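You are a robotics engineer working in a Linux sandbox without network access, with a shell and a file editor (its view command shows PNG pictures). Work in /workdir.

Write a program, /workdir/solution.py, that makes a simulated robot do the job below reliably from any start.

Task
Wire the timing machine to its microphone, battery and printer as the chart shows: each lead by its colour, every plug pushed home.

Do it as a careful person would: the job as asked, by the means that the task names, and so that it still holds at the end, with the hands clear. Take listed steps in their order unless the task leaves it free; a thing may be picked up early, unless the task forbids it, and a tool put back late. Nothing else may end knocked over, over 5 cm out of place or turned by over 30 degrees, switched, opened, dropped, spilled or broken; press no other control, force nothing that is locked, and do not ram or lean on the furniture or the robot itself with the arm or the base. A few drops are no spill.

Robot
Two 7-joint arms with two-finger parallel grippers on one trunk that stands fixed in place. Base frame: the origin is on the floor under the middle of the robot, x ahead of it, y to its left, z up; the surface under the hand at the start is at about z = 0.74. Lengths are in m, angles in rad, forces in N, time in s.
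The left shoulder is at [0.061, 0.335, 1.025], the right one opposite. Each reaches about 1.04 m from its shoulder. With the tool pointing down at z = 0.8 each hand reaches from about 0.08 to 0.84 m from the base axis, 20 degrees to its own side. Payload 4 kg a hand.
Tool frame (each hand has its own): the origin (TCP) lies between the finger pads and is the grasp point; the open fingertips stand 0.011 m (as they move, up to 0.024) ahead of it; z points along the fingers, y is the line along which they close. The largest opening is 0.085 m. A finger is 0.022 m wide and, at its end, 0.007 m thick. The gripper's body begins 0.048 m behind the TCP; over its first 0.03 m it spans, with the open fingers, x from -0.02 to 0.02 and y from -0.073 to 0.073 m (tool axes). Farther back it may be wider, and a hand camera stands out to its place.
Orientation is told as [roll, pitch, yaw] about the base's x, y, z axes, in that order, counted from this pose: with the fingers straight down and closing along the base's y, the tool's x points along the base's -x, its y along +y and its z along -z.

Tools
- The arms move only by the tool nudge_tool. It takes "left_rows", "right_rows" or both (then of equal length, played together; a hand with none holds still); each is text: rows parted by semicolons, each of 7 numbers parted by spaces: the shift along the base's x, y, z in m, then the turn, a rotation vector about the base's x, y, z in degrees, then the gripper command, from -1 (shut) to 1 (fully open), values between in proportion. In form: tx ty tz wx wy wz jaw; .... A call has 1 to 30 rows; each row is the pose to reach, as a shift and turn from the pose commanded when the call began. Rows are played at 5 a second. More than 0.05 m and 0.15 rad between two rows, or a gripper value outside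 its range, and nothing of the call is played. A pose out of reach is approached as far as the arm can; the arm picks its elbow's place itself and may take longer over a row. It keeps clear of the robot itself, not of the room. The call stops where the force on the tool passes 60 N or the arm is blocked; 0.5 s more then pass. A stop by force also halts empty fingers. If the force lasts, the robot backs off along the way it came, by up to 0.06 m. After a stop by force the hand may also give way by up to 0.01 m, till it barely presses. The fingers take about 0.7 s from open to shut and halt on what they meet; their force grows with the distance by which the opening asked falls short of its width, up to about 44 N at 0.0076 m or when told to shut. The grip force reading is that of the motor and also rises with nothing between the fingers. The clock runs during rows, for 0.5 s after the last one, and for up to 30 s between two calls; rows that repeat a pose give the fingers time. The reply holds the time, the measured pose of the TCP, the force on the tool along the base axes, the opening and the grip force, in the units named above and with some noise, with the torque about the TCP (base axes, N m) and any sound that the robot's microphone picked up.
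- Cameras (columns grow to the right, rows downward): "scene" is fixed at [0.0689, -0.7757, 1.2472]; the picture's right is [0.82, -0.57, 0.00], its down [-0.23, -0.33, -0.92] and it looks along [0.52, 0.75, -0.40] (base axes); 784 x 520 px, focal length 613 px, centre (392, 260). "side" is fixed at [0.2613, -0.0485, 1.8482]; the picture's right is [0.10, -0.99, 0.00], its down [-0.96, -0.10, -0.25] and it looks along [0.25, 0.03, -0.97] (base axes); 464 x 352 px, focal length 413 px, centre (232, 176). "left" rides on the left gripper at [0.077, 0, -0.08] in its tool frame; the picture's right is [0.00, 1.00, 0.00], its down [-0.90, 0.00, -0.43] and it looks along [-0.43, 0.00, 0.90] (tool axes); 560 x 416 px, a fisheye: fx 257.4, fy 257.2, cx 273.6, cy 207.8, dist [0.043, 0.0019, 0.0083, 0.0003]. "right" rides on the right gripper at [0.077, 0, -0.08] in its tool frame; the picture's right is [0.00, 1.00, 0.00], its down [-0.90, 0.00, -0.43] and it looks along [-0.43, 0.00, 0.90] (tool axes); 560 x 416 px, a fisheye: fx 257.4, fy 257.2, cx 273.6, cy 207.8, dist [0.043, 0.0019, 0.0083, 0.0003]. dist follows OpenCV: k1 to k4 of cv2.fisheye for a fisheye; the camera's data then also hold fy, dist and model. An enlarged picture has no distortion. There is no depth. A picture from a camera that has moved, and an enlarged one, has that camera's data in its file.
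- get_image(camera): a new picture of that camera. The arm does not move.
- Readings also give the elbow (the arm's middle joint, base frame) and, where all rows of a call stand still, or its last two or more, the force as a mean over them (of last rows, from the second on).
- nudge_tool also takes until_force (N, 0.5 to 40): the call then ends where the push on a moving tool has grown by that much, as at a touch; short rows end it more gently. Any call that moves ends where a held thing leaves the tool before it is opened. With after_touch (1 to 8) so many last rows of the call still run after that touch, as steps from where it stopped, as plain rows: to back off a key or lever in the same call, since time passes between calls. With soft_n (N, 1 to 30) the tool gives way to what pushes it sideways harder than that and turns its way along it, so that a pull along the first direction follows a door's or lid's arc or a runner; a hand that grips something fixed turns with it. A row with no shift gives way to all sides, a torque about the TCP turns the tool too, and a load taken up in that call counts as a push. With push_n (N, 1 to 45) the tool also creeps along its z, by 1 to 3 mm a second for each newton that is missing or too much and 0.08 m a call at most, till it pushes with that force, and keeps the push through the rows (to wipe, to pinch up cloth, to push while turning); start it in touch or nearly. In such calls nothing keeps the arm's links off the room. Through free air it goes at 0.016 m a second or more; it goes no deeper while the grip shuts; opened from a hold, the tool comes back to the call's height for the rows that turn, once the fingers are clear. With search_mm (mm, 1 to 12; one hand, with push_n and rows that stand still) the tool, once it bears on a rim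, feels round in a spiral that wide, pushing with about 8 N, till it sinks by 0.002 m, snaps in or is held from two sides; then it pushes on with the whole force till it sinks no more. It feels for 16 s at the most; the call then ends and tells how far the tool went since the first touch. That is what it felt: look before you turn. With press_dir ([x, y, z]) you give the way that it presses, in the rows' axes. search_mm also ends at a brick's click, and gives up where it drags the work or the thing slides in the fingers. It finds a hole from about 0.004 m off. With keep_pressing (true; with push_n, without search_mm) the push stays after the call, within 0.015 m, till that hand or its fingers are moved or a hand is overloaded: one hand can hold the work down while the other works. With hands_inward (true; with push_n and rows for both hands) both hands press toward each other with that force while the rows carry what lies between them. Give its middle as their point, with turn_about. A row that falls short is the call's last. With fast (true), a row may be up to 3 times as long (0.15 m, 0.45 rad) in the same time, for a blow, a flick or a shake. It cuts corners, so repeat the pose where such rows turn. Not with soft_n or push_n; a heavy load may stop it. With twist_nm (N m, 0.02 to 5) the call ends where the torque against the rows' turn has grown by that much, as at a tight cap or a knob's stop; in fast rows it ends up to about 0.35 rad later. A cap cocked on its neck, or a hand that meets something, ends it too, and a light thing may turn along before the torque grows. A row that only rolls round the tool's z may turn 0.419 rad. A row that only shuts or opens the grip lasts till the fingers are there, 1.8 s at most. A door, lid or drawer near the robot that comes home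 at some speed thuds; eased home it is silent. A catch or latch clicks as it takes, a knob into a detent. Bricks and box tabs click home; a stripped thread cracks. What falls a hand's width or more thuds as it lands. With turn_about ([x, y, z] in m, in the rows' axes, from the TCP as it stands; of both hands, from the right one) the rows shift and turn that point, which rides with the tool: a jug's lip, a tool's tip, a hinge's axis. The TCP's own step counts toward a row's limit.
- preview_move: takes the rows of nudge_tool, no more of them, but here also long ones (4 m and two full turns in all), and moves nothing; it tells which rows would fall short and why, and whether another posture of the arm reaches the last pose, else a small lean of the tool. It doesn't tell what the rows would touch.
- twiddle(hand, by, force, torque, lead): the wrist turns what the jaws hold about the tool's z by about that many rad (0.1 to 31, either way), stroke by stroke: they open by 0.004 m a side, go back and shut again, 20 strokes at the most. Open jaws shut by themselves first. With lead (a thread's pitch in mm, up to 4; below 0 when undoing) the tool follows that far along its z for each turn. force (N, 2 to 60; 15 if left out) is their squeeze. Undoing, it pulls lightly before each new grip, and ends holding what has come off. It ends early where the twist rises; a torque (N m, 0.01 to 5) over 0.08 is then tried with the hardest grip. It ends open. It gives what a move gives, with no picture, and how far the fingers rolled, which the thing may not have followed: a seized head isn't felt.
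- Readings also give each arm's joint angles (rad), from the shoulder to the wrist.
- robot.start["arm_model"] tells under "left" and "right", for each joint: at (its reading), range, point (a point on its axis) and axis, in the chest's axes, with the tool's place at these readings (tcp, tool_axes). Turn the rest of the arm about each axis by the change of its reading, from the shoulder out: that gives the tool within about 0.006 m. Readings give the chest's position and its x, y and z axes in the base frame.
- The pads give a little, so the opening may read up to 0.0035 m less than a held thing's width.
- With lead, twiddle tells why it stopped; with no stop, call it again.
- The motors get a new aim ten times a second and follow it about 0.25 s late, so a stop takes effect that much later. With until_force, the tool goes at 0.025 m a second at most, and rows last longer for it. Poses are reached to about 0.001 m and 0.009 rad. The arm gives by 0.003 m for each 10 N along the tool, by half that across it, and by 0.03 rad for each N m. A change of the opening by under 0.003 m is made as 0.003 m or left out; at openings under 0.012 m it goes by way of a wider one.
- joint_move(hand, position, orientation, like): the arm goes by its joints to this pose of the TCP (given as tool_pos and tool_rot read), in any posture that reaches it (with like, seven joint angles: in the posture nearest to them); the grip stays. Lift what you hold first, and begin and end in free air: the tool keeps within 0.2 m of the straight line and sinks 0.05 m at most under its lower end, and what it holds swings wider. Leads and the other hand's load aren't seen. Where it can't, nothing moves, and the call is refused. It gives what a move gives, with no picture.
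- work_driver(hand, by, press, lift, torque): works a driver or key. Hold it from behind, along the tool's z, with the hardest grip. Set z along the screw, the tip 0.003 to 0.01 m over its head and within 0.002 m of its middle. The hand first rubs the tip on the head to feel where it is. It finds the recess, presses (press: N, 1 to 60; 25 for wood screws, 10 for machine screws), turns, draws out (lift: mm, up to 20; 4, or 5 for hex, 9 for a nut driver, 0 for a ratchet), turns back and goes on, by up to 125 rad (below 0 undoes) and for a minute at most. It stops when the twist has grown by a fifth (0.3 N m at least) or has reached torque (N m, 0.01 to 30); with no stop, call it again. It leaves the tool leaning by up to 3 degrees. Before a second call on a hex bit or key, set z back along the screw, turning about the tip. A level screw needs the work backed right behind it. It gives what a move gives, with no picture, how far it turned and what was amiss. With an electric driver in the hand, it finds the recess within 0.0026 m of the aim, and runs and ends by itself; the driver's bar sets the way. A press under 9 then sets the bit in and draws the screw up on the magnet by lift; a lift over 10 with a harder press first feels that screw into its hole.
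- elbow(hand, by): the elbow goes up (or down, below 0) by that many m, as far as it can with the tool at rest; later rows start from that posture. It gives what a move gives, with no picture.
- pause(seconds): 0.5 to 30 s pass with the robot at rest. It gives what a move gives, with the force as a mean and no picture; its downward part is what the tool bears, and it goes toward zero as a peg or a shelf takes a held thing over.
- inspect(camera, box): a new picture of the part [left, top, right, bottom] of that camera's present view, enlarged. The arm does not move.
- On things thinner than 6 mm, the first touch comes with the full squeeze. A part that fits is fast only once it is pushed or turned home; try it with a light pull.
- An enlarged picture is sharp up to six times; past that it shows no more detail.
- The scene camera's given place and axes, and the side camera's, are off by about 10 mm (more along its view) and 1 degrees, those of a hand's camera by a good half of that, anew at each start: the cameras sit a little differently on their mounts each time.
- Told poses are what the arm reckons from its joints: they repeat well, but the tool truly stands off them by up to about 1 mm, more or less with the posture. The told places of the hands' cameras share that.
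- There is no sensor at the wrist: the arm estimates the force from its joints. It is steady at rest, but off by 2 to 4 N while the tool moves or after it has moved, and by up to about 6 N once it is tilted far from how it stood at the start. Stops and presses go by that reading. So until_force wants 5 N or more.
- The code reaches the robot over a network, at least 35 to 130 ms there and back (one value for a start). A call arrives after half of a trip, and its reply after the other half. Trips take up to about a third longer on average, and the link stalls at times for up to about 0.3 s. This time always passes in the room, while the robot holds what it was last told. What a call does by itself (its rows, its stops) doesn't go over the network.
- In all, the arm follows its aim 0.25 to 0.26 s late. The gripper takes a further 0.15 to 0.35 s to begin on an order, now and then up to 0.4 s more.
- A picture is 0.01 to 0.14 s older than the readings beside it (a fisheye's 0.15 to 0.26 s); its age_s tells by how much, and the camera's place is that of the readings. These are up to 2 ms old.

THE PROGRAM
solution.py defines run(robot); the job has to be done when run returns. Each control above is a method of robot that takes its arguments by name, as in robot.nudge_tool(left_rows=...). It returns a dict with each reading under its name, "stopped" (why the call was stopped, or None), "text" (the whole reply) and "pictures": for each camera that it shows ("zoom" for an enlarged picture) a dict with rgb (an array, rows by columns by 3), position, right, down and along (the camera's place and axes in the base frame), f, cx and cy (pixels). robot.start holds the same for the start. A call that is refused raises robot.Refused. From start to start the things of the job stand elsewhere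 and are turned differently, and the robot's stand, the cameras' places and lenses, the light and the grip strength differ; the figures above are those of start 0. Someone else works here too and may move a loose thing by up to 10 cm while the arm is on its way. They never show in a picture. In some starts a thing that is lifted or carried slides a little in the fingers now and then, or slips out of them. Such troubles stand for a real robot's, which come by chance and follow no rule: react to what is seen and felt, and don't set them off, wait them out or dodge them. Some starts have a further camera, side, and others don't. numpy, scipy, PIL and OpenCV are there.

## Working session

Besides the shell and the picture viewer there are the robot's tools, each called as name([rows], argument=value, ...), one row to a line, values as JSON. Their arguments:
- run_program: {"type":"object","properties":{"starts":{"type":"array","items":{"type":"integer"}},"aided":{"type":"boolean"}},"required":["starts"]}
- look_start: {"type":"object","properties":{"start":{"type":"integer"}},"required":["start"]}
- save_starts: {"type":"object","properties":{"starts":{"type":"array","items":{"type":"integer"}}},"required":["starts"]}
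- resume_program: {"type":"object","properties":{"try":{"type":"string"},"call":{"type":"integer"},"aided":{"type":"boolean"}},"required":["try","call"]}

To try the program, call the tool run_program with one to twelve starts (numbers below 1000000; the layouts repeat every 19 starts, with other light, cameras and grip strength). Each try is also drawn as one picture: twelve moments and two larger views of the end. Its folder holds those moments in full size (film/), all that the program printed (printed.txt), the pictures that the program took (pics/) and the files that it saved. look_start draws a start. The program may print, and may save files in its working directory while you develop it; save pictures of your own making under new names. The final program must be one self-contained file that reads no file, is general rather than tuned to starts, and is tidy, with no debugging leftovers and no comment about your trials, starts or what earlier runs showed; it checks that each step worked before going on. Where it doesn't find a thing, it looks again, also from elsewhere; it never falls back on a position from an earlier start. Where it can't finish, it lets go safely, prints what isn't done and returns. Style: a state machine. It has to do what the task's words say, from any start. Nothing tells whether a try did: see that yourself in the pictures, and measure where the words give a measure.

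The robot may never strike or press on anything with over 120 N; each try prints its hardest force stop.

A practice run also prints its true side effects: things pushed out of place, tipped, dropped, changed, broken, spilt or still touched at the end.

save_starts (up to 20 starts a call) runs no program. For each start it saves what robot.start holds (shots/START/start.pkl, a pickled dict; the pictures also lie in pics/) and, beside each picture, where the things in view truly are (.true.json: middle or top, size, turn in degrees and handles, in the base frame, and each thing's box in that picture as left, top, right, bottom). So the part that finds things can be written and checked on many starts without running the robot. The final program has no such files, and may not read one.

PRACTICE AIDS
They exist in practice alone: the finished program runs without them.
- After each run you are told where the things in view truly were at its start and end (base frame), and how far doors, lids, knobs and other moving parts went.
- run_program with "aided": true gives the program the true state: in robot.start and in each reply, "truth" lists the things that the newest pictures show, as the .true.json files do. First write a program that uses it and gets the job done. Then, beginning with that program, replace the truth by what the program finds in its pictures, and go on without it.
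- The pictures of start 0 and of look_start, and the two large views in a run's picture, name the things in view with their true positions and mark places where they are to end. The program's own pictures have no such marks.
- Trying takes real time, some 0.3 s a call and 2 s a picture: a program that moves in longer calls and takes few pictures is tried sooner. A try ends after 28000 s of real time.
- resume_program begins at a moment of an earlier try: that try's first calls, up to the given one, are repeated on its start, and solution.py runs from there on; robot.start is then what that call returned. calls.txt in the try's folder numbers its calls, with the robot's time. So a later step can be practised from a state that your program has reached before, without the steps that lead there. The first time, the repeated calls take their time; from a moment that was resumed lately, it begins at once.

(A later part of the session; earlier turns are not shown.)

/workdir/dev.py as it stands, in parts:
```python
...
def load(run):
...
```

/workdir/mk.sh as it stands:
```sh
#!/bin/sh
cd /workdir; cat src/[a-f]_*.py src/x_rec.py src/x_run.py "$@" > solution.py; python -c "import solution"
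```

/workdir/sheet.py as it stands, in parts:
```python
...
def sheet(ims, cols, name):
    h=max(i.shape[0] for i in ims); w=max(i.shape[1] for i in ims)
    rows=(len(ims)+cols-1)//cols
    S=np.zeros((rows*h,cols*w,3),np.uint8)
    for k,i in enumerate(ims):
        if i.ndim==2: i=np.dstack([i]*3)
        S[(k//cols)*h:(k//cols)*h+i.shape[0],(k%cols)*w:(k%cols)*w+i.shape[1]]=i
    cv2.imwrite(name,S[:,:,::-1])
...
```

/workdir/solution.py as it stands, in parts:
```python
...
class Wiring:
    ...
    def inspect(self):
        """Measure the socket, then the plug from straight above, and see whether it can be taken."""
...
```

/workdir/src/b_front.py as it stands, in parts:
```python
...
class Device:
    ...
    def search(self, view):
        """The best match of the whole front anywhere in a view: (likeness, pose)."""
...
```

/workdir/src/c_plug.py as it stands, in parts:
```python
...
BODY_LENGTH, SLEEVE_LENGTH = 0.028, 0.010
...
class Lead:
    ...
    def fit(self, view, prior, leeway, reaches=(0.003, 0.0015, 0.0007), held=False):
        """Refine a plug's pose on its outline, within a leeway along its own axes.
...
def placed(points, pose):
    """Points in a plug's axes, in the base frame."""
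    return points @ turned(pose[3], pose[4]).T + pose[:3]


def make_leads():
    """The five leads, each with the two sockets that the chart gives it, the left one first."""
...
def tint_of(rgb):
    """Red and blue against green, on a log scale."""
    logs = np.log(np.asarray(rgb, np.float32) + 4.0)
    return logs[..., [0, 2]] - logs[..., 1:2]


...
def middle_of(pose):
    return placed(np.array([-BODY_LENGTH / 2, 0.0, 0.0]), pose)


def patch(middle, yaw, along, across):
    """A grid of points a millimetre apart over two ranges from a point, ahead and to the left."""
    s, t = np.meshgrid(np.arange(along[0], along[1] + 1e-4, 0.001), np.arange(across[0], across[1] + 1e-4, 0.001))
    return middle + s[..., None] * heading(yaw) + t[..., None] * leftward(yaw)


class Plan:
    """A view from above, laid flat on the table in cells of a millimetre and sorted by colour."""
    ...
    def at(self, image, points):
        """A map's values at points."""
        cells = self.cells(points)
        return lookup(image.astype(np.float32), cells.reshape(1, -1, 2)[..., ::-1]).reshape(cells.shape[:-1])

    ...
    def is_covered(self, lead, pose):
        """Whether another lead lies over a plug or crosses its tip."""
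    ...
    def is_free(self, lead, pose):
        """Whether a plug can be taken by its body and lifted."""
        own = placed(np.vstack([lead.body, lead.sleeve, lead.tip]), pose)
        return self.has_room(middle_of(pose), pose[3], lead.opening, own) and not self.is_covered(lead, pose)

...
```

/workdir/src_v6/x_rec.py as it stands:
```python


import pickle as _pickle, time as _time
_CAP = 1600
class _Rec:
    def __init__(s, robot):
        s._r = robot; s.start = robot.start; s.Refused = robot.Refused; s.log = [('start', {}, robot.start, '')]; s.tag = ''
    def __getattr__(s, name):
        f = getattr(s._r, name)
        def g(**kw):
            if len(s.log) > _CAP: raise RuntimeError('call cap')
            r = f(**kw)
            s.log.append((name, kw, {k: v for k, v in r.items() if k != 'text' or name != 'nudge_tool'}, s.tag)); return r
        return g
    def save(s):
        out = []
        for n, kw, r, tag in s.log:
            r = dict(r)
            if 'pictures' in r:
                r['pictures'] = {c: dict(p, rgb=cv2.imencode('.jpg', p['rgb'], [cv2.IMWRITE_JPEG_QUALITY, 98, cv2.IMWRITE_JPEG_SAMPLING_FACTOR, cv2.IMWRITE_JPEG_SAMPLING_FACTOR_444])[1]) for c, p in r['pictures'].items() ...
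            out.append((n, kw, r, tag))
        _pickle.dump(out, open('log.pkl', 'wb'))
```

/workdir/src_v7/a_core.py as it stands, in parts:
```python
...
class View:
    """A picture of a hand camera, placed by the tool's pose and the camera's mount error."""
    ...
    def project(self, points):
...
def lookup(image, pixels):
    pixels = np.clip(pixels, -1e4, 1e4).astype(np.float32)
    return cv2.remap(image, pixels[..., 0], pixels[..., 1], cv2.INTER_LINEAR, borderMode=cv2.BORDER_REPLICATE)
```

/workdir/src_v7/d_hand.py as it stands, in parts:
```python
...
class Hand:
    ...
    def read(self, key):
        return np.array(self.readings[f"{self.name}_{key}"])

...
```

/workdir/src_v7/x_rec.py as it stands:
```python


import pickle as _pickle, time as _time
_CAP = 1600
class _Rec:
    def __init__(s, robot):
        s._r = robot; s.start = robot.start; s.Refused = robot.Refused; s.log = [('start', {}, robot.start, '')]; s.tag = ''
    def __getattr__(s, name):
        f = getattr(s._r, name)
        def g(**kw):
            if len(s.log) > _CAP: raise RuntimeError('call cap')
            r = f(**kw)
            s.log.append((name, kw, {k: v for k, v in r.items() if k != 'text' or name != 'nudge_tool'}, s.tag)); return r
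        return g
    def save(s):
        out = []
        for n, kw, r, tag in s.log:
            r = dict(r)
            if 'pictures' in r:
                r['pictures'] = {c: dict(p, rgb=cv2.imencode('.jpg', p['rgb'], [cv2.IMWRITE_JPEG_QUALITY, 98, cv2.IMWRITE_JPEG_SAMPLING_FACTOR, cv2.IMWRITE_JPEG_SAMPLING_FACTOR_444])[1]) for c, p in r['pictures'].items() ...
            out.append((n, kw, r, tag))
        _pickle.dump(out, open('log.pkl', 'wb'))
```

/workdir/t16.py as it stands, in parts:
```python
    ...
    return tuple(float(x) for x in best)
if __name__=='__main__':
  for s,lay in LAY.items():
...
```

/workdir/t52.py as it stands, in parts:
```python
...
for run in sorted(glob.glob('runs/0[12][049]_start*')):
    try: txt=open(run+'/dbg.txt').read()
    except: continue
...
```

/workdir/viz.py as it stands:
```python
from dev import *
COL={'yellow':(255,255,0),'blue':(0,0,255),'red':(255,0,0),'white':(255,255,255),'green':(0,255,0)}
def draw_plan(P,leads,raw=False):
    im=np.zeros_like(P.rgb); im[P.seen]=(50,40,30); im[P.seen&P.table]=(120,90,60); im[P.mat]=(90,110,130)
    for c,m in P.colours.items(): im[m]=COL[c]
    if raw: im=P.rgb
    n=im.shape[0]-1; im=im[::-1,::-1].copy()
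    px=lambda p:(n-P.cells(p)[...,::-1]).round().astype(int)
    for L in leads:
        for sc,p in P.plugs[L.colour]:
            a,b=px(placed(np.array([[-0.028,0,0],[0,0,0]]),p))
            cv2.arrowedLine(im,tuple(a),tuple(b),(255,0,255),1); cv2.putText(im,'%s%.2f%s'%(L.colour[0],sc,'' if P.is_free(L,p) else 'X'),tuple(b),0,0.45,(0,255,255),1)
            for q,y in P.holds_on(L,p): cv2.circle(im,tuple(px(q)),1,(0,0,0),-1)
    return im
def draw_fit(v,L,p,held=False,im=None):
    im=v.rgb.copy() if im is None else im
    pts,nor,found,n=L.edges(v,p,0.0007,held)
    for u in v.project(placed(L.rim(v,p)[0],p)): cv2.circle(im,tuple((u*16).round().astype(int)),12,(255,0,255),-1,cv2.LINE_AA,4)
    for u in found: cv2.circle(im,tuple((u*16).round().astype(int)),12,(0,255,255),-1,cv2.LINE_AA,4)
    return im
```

```bash
cd /workdir/runs/022_start63 && awk '$2>740 && $2<900' calls.txt | awk '{printf "%s:%s:%s ", $1,$2,substr($4,1,5)}' | fold -w 3000; echo; python3 - <<'E'
import glob,json,os
for f in sorted(glob.glob('pics/*_zoom.json')):
    i=int(os.path.basename(f).split('_')[0])
    if 0:pass
    j=json.load(open(f))
    if 440<i<640: print(i,[round(x,3) for x in j['position']],[round(x,2) for x in j['along']],round(j['f']),{k:j[k] for k in j if k not in('position','along','right','down','f','cx','cy')} if i<450 else '')
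E
```

```text
457:740.4:nudge 458:740.5:inspe 459:741.1:inspe 460:741.2:previ 461:742.7:nudge 462:744.3:nudge 463:745.9:nudge 464:746.0:inspe 465:747.2:nudge 466:749.2:nudge 467:751.0:nudge 468:752.5:nudge 469:752.6:inspe 470:756.5:nudge 471:760.3:nudge 472:762.9:nudge 473:763.0:previ 474:766.5:nudge 475:769.3:nudge 476:771.6:nudge 477:773.0:nudge 478:774.5:pause 479:774.6:inspe 480:777.0:nudge 481:778.5:nudge 482:779.8:nudge 483:783.0:nudge 484:784.8:nudge 485:786.6:nudge 486:788.4:nudge 487:790.1:nudge 488:791.9:nudge 489:793.7:nudge 490:795.1:nudge 491:796.9:nudge 492:798.3:nudge 493:799.9:nudge 494:801.2:nudge 495:802.6:nudge 496:804.2:nudge 497:806.4:nudge 498:807.4:nudge 499:810.5:nudge 500:812.1:joint 501:813.5:nudge 502:815.1:nudge 503:816.1:nudge 504:819.7:nudge 505:820.6:joint 506:823.2:nudge 507:823.2:inspe 508:826.6:nudge 509:826.6:inspe 510:830.7:nudge 511:830.8:inspe 512:834.5:nudge 513:834.6:inspe 514:838.1:nudge 515:838.2:inspe 516:841.4:nudge 517:843.3:joint 518:845.9:nudge 519:845.9:inspe 520:849.7:nudge 521:850.5:joint 522:853.6:nudge 523:853.6:inspe 524:857.0:nudge 525:857.1:inspe 526:860.9:nudge 527:861.8:joint 528:865.0:nudge 529:865.0:inspe 530:869.0:nudge 531:869.1:inspe 532:872.1:nudge 533:873.3:joint 534:875.9:nudge 535:876.0:inspe 536:879.6:nudge 537:880.4:joint 538:883.2:nudge 539:883.2:inspe 540:886.9:nudge 541:887.8:joint 542:889.5:nudge 543:889.6:inspe 544:894.4:nudge 545:894.5:inspe 546:898.1:nudge 547:898.1:inspe 
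442 [0.455, -0.112, 1.024] [0.43, -0.01, -0.9] 372 {'age_s': 0.189}
443 [0.455, -0.112, 1.024] [0.43, -0.01, -0.9] 1352 {'age_s': 0.215}
448 [0.357, -0.068, 0.841] [0.65, -0.3, -0.7] 1710 {'age_s': 0.217}
453 [0.357, -0.068, 0.814] [0.66, -0.3, -0.69] 1664 
464 [0.379, -0.152, 0.848] [0.72, -0.08, -0.69] 1284 
491 [0.336, -0.176, 0.979] [0.71, -0.07, -0.7] 953 
492 [0.336, -0.176, 0.979] [0.71, -0.07, -0.7] 2089 
496 [0.372, 0.026, 0.979] [0.71, -0.1, -0.7] 584 
498 [0.375, -0.102, 1.024] [0.43, -0.0, -0.9] 372 
499 [0.375, -0.102, 1.024] [0.43, -0.0, -0.9] 1368 
504 [0.34, 0.18, 0.979] [0.71, 0.02, -0.7] 946 
506 [0.475, 0.085, 1.029] [0.43, 0.0, -0.9] 374 
507 [0.475, 0.085, 1.029] [0.43, 0.0, -0.9] 1362 
512 [0.359, 0.086, 0.828] [0.79, 0.05, -0.61] 1814 
517 [0.359, 0.086, 0.804] [0.8, 0.04, -0.6] 1579 
528 [0.369, 0.159, 0.835] [0.79, 0.01, -0.61] 1359 
557 [0.34, 0.185, 0.981] [0.71, 0.02, -0.7] 966 
559 [0.371, 0.127, 0.982] [0.65, 0.25, -0.72] 955 
561 [0.369, 0.244, 0.983] [0.65, -0.22, -0.73] 956 
563 [0.314, 0.121, 0.98] [0.83, -0.0, -0.56] 446 
565 [0.337, 0.301, 0.991] [0.77, 0.0, -0.64] 464 
569 [0.313, -0.2, 0.981] [0.82, -0.01, -0.57] 445 
573 [0.251, 0.101, 0.979] [0.71, 0.0, -0.7] 440 
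576 [0.274, 0.161, 0.987] [0.59, 0.27, -0.76] 430 
580 [0.252, -0.073, 0.978] [0.69, -0.19, -0.7] 433 
582 [0.356, -0.36, 0.991] [0.77, 0.0, -0.64] 461 
586 [0.435, 0.183, 0.971] [0.81, 0.14, -0.57] 442 
590 [0.433, -0.2, 0.97] [0.83, 0.0, -0.56] 438 
594 [0.358, 0.479, 0.99] [0.76, -0.14, -0.63] 464 
596 [0.36, -0.055, 0.971] [0.78, 0.28, -0.57] 441 
598 [0.374, 0.028, 0.98] [0.7, -0.11, -0.7] 581 
601 [0.394, -0.035, 0.982] [0.68, 0.13, -0.72] 572 
603 [0.412, 0.081, 0.982] [0.6, -0.33, -0.72] 570 
605 [0.314, 0.122, 0.981] [0.82, 0.0, -0.57] 447 
607 [0.336, 0.302, 0.99] [0.77, -0.01, -0.63] 463 
611 [0.313, -0.199, 0.981] [0.83, -0.0, -0.56] 441 
615 [0.25, 0.1, 0.979] [0.71, 0.0, -0.7] 439 
617 [0.274, 0.162, 0.987] [0.59, 0.27, -0.76] 430 
621 [0.254, -0.073, 0.979] [0.69, -0.19, -0.7] 430 
624 [0.356, -0.361, 0.989] [0.78, 0.0, -0.63] 459 
628 [0.435, 0.182, 0.971] [0.81, 0.14, -0.56] 441 
632 [0.432, -0.199, 0.971] [0.83, -0.0, -0.56] 440 
636 [0.358, 0.478, 0.99] [0.76, -0.13, -0.64] 464 
638 [0.36, -0.054, 0.971] [0.78, 0.28, -0.56] 441 
```

View /workdir/runs/022_start63/film/06_772s.png

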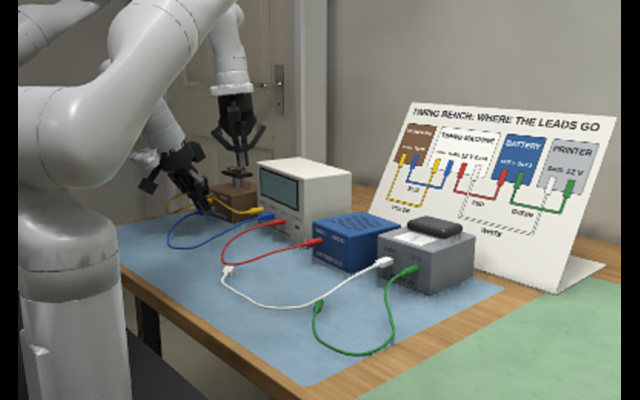

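```bash
cd /workdir && cat > probe.py <<'E'
import numpy as np
def run(robot):
    s=robot.start
    for k in ('time_s','stopped','right_tool_pos','right_tool_rot','right_contact_force','right_finger_gap','left_tool_pos','left_contact_force','heard'): print(k,s.get(k))
    for c in ('scene','side','right'):
        robot.get_image(camera=c)
    robot.inspect(camera='scene',box=[120,120,440,360])
E
cp probe.py solution.py
```

```text
(no output)
```

resume_program(try="022_start63", call=503)

```text
start 63: the program ran to its end; ended at 816 s after 4 calls; force stops 0; side effects: tm timer was pushed out of place; tm yellow lead is still touched; picture: runs/023_start63/film.png
truly, at the start (base frame, m): yellow lead middle [0.312, 0.16, 0.743]; yellow plug middle [0.403, 0.233, 0.746], turned -73.0 degrees; yellow plug middle [0.427, 0.152, 0.746], turned -73.0 degrees; blue lead middle [0.383, 0.022, 0.743]; blue plug middle [0.475, 0.09, 0.746], turned -75.0 degrees; blue plug middle [0.496, 0.009, 0.746], turned -75.0 degrees; red lead middle [0.37, -0.048, 0.748]; red plug middle [0.482, -0.036, 0.746], turned -110.0 degrees; red plug middle [0.454, -0.115, 0.746], turned -110.0 degrees; white lead middle [0.263, -0.061, 0.742]; white plug middle [0.371, -0.092, 0.745], turned -128.0 degrees; white plug middle [0.319, -0.158, 0.745], turned -128.0 degrees; green lead middle [0.343, -0.412, 0.743]; green plug middle [0.398, -0.314, 0.746], turned -51.0 degrees; green plug middle [0.45, -0.38, 0.746], turned -51.0 degrees; strip printer middle [0.61, -0.341, 0.787], turned -89.0 degrees
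truly, at the end (base frame, m): yellow lead middle [0.501, 0.138, 0.877]; yellow plug middle [0.518, 0.181, 0.792], turned -72.0 degrees; yellow plug middle [0.585, 0.069, 0.81], turned -99.0 degrees; blue lead middle [0.448, 0.052, 0.797]; blue plug middle [0.526, 0.128, 0.793], turned -72.0 degrees; blue plug middle [0.569, 0.021, 0.811], turned -99.0 degrees; red lead middle [0.442, -0.083, 0.794]; red plug middle [0.56, -0.028, 0.812], turned -99.0 degrees; red plug middle [0.516, -0.167, 0.78], turned -96.0 degrees; white lead middle [0.387, -0.255, 0.752]; white plug middle [0.373, -0.108, 0.745], turned -46.0 degrees; white plug middle [0.535, -0.316, 0.78], turned -89.0 degrees; green lead middle [0.399, -0.402, 0.753]; green plug middle [0.398, -0.314, 0.746], turned -51.0 degrees; green plug middle [0.537, -0.368, 0.78], turned -88.0 degrees; microphone stand middle [0.585, 0.174, 0.802], turned -73.0 degrees
time_s 816.1
stopped None
right_tool_pos [0.4919, 0.1547, 0.9234]
right_tool_rot [-0.011, -0.407, 0.016]
right_contact_force [3.7, -4.0, -12.5]
right_finger_gap 0.025
left_tool_pos [0.4402, 0.4799, 1.0696]
left_contact_force [0.3, 0.7, 1.4]
heard None
```

```bash
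cd /workdir && ls runs/023_start63/pics | tail; python3 - <<'E'
import cv2,glob,numpy as np
fs=sorted(glob.glob('runs/023_start63/pics/*.png'))[-4:]
print(fs)
ims=[cv2.imread(f) for f in fs]+[cv2.imread('runs/022_start63/pics/528_zoom.png'),cv2.imread('runs/022_start63/pics/506_zoom.png')]
ims=[cv2.resize(i,(round(i.shape[1]*520/i.shape[0]),520)) for i in ims]
rows=[np.hstack(ims[:3]),np.hstack(ims[3:])]; w=max(r.shape[1] for r in rows)
cv2.imwrite('v/a.png',np.vstack([np.pad(r,((0,0),(0,w-r.shape[1]),(0,0))) for r in rows]))
E
```

```text
555_scene.json
555_scene.png
556_side.json
556_side.png
557_right.json
557_right.png
558_zoom.json
558_zoom.png
['runs/023_start63/pics/555_scene.png', 'runs/023_start63/pics/556_side.png', 'runs/023_start63/pics/557_right.png', 'runs/023_start63/pics/558_zoom.png']
```

View /workdir/v/a.png

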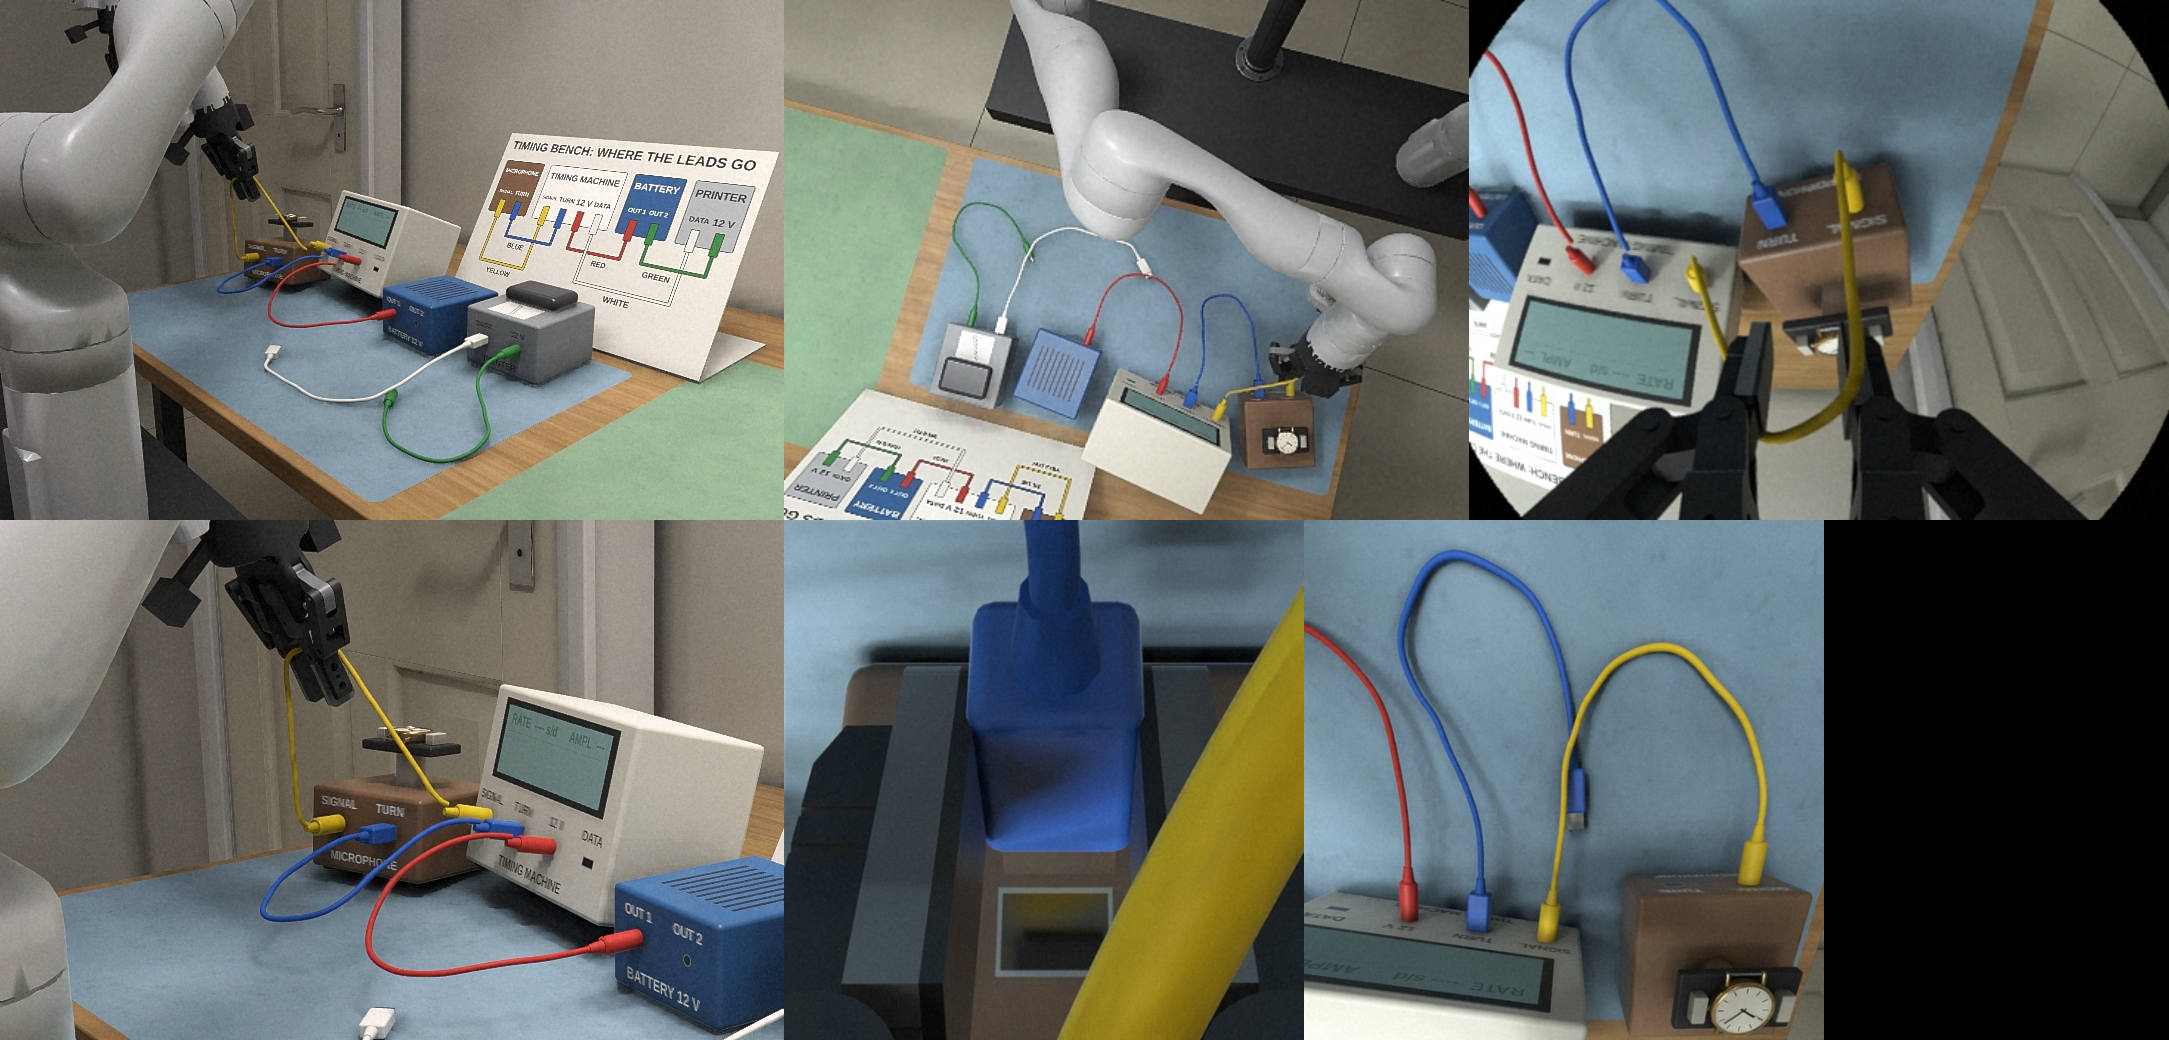

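```bash
cd /workdir && cat dev.py | head -50; cat > t54.py <<'E'
from viz import *
import json
def pic(run,i):
    j=json.load(open(f'{run}/pics/{i:03d}_zoom.json')); j['rgb']=cv2.imread(f'{run}/pics/{i:03d}_zoom.png')[...,::-1].copy()
    v=View(j,np.zeros(3),np.eye(3),np.zeros(6)); v.eye=np.array(j['position']); v.frame=np.array([j['right'],j['down'],j['along']]); return v
if __name__=='__main__':
    run='runs/022_start63'; L=make_leads(); v=pic(run,506)
    mt=np.median(tint_of(v.rgb[20:80,300:500]).reshape(-1,2),0)
    P=Plan(v,[0.48,0.085],0.16,mt,L,[]); l=L[1]; print(P.plugs['blue'])
    pose=[p for s,p in P.plugs['blue'] if p[0]<0.53][0]
    p,share=l.fit(pic(run,507),pose,np.array([0.003,0.003,0.0002,0.2,0.002])); print(p,share,P.is_free(l,p),P.is_covered(l,p))
    g=patch(middle_of(p),p[3],(-0.012,0.012),(-0.02,0.02))
    print(P.at(P.colours['yellow'],g).sum(1).round())
    sheet([draw_fit(pic(run,507),l,p),pic(run,512).rgb,pic(run,517).rgb,draw_plan(P,L)],4,'v/a.png')
E
./mk.sh; python3 t54.py
```

```text
import pickle,glob,sys,json,time
import numpy as np,cv2
from sheet import sheet
np.set_printoptions(precision=4,suppress=True,linewidth=160)
for _f in sorted(glob.glob('/workdir/src/[a-f]_*.py')): exec(compile(open(_f).read(),_f,'exec'))
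def load(run):
    "yield (tag, hand, kind, View, last reply, index)"
    log=pickle.load(open(f'{run}/log.pkl','rb')); out=[]
    for i,(n,kw,r,tag) in enumerate(log):
        if 'left_tool_pos' in r: last=r
        if n in('get_image','inspect') and kw['camera'] in('left','right'):
            h=kw['camera']; p=dict(list(r['pictures'].values())[0]); p['rgb']=cv2.imdecode(p['rgb'],1)
            v=View(p,np.array(last[h+'_tool_pos']),Rotation.from_euler('xyz',last[h+'_tool_rot']).as_matrix()@FINGERS_DOWN,np.zeros(6))
            v.tag,v.hand,v.kind,v.last,v.i,v.truth=tag,h,n,last,i,r.get('truth'); out.append(v)
    return out
def load2(run):
    N=pickle.load(open(f'{run}/notes.pkl','rb')); V=load(run)
    for v in V:
        v.tcp=v.tcp-N['lift'][v.hand]*UP; v.remount(N['mount'][v.hand])
    D=make_devices()
    for n,d in D.items(): d.pose=np.resize(np.append(N['dev'][n],0),4)
    return V,N,D
[(0.7356489300727844, array([0.492 , 0.0924, 0.7465, 0.1047, 0.    ])), (0.693558931350708, array([ 0.586 ,  0.0032,  0.7465, -0.2094,  0.    ]))]
[ 0.4905  0.0907  0.7465 -0.0407  0.    ] 0.463768115942029 False False
[ 0.  0.  0.  0.  0.  0.  0.  0.  9. 25. 25. 25. 22.  3.  0.  0.  0.  0.  0.  0.  0.  0.  0.  0.  0.  0.  0.  0.  0.  0.  0.  0.  0.  0.  0.  0.  0.  0.  0.
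  0.  0.]
```

View /workdir/v/a.png

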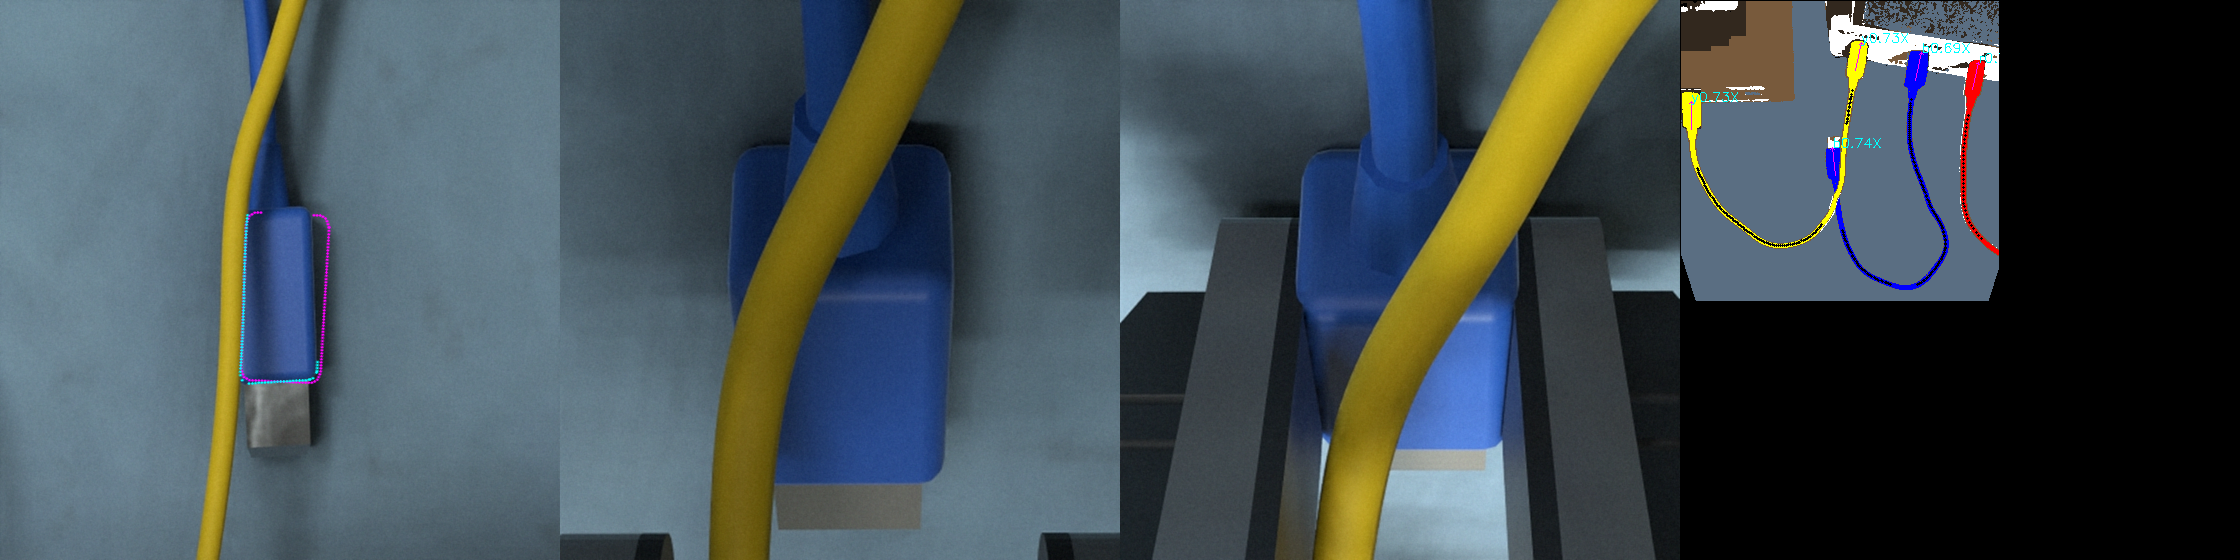

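```bash
cd /workdir && cat > t55.py <<'E'
from t54 import *
import re,os
L={l.colour:l for l in make_leads()}
def foreign(v,l,p):
    g=np.stack(np.meshgrid(np.arange(0.002-BODY_LENGTH,-0.002,0.0005),np.arange(0.001-l.grip_width/2,l.grip_width/2-0.0009,0.0005),[l.thickness/2-0.001]),-1)[:,:,0]
    t=tint_of(lookup(cv2.GaussianBlur(v.rgb,(0,0),2),v.project(placed(g,p))))
    d=np.linalg.norm(t-np.median(t.reshape(-1,2),0),axis=-1)
    return [round(float((d>k).mean()),2) for k in (0.3,0.45,0.6)]
A=[];B=[]
for run in sorted(glob.glob('runs/019_start*')+glob.glob('runs/02[01]_start*')):
    N=pickle.load(open(run+'/notes.pkl','rb')); V={v.i:v for v in load(run)}; txt=open(run+'/dbg.txt').read(); plan=None
    for f in N['fits']:
        if f[0]=='plan': plan=f; continue
        _,i,kind,foc,tcp,axes,eye,frame,c,p,h=f; l=L[c]
        if kind in('near','held'):
            v=V[i]; v.eye,v.frame=eye,frame; A.append((foreign(v,l,p),run[5:],i,kind,c,v.tag))
        if kind=='overhead' and re.search(r'\n%d overhead .* True'%i,txt):
            im=cv2.imdecode(plan[2],1); o=np.zeros(im.shape[:2],np.uint8)
            for k,col in COL.items():
                if k!=c: o|=np.all(im==col,-1)
            P=Plan.__new__(Plan); P.origin=plan[3]; P.view=type('V',(),{'eye':plan[5]})
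            g=patch(middle_of(p),p[3],(-0.012,0.012),(-l.opening/2-0.008,l.opening/2+0.008))
            B.append((float(P.at(cv2.morphologyEx(o,cv2.MORPH_OPEN,np.ones((3,3))),g).sum().round()),float(P.at(o,g).sum().round()),run[5:],i,c))
pickle.dump((A,B),open('/tmp/AB.pkl','wb'))
print(len(A),len(B))
for a in sorted(A,key=lambda a:-a[0][1])[:25]: print(a)
for b in sorted(B)[::-1][:12]: print(b)
E
python3 t55.py
```

```text
854 299
([0.43, 0.41, 0.34], '020_start30', 446, 'held', 'red', 'GRASP red')
([0.41, 0.4, 0.39], '020_start36', 571, 'held', 'blue', 'GRASP blue')
([0.29, 0.29, 0.28], '020_start36', 621, 'near', 'red', 'GRASP red')
([0.47, 0.28, 0.11], '020_start36', 111, 'held', 'yellow', 'GRASP yellow')
([0.4, 0.27, 0.1], '021_start47', 269, 'held', 'yellow', 'GRASP yellow')
([0.28, 0.27, 0.27], '021_start49', 333, 'near', 'red', 'GRASP red')
([0.46, 0.27, 0.07], '021_start51', 607, 'held', 'yellow', 'AIM yellow')
([0.46, 0.25, 0.13], '021_start43', 563, 'held', 'yellow', 'GRASP yellow')
([0.47, 0.24, 0.13], '020_start24', 562, 'held', 'yellow', 'GRASP yellow')
([0.32, 0.24, 0.1], '020_start30', 780, 'held', 'red', 'GRASP red')
([0.4, 0.24, 0.1], '020_start35', 146, 'held', 'yellow', 'GRASP yellow')
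([0.36, 0.23, 0.07], '020_start36', 169, 'held', 'yellow', 'GRASP yellow')
([0.4, 0.23, 0.08], '021_start50', 483, 'held', 'yellow', 'GRASP yellow')
([0.37, 0.22, 0.09], '019_start29', 167, 'held', 'yellow', 'GRASP yellow')
([0.42, 0.22, 0.05], '020_start32', 547, 'held', 'yellow', 'AIM yellow')
([0.33, 0.21, 0.1], '021_start42', 251, 'held', 'yellow', 'GRASP yellow')
([0.39, 0.2, 0.08], '021_start44', 248, 'held', 'yellow', 'GRASP yellow')
([0.35, 0.2, 0.1], '021_start48', 614, 'held', 'yellow', 'GRASP yellow')
([0.37, 0.19, 0.1], '020_start23', 491, 'held', 'yellow', 'GRASP yellow')
([0.33, 0.19, 0.07], '020_start35', 99, 'held', 'yellow', 'AIM yellow')
([0.37, 0.19, 0.03], '021_start49', 170, 'held', 'yellow', 'GRASP yellow')
([0.38, 0.18, 0.09], '020_start25', 319, 'held', 'yellow', 'GRASP yellow')
([0.39, 0.17, 0.02], '019_start37', 645, 'held', 'yellow', 'GRASP yellow')
([0.39, 0.17, 0.1], '020_start40', 604, 'held', 'yellow', 'GRASP yellow')
([0.34, 0.17, 0.02], '021_start34', 149, 'held', 'yellow', 'GRASP yellow')
(11.0, 12.0, '019_start37', 701, 'white')
(8.0, 8.0, '021_start49', 328, 'red')
(5.0, 5.0, '019_start33', 592, 'green')
(2.0, 2.0, '020_start36', 616, 'red')
(1.0, 15.0, '021_start42', 131, 'red')
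(1.0, 14.0, '020_start23', 130, 'red')
(1.0, 1.0, '020_start31', 491, 'blue')
(0.0, 9.0, '019_start29', 157, 'yellow')
(0.0, 8.0, '020_start35', 357, 'red')
(0.0, 6.0, '020_start35', 305, 'red')
(0.0, 5.0, '020_start30', 687, 'red')
(0.0, 2.0, '021_start34', 191, 'red')
```

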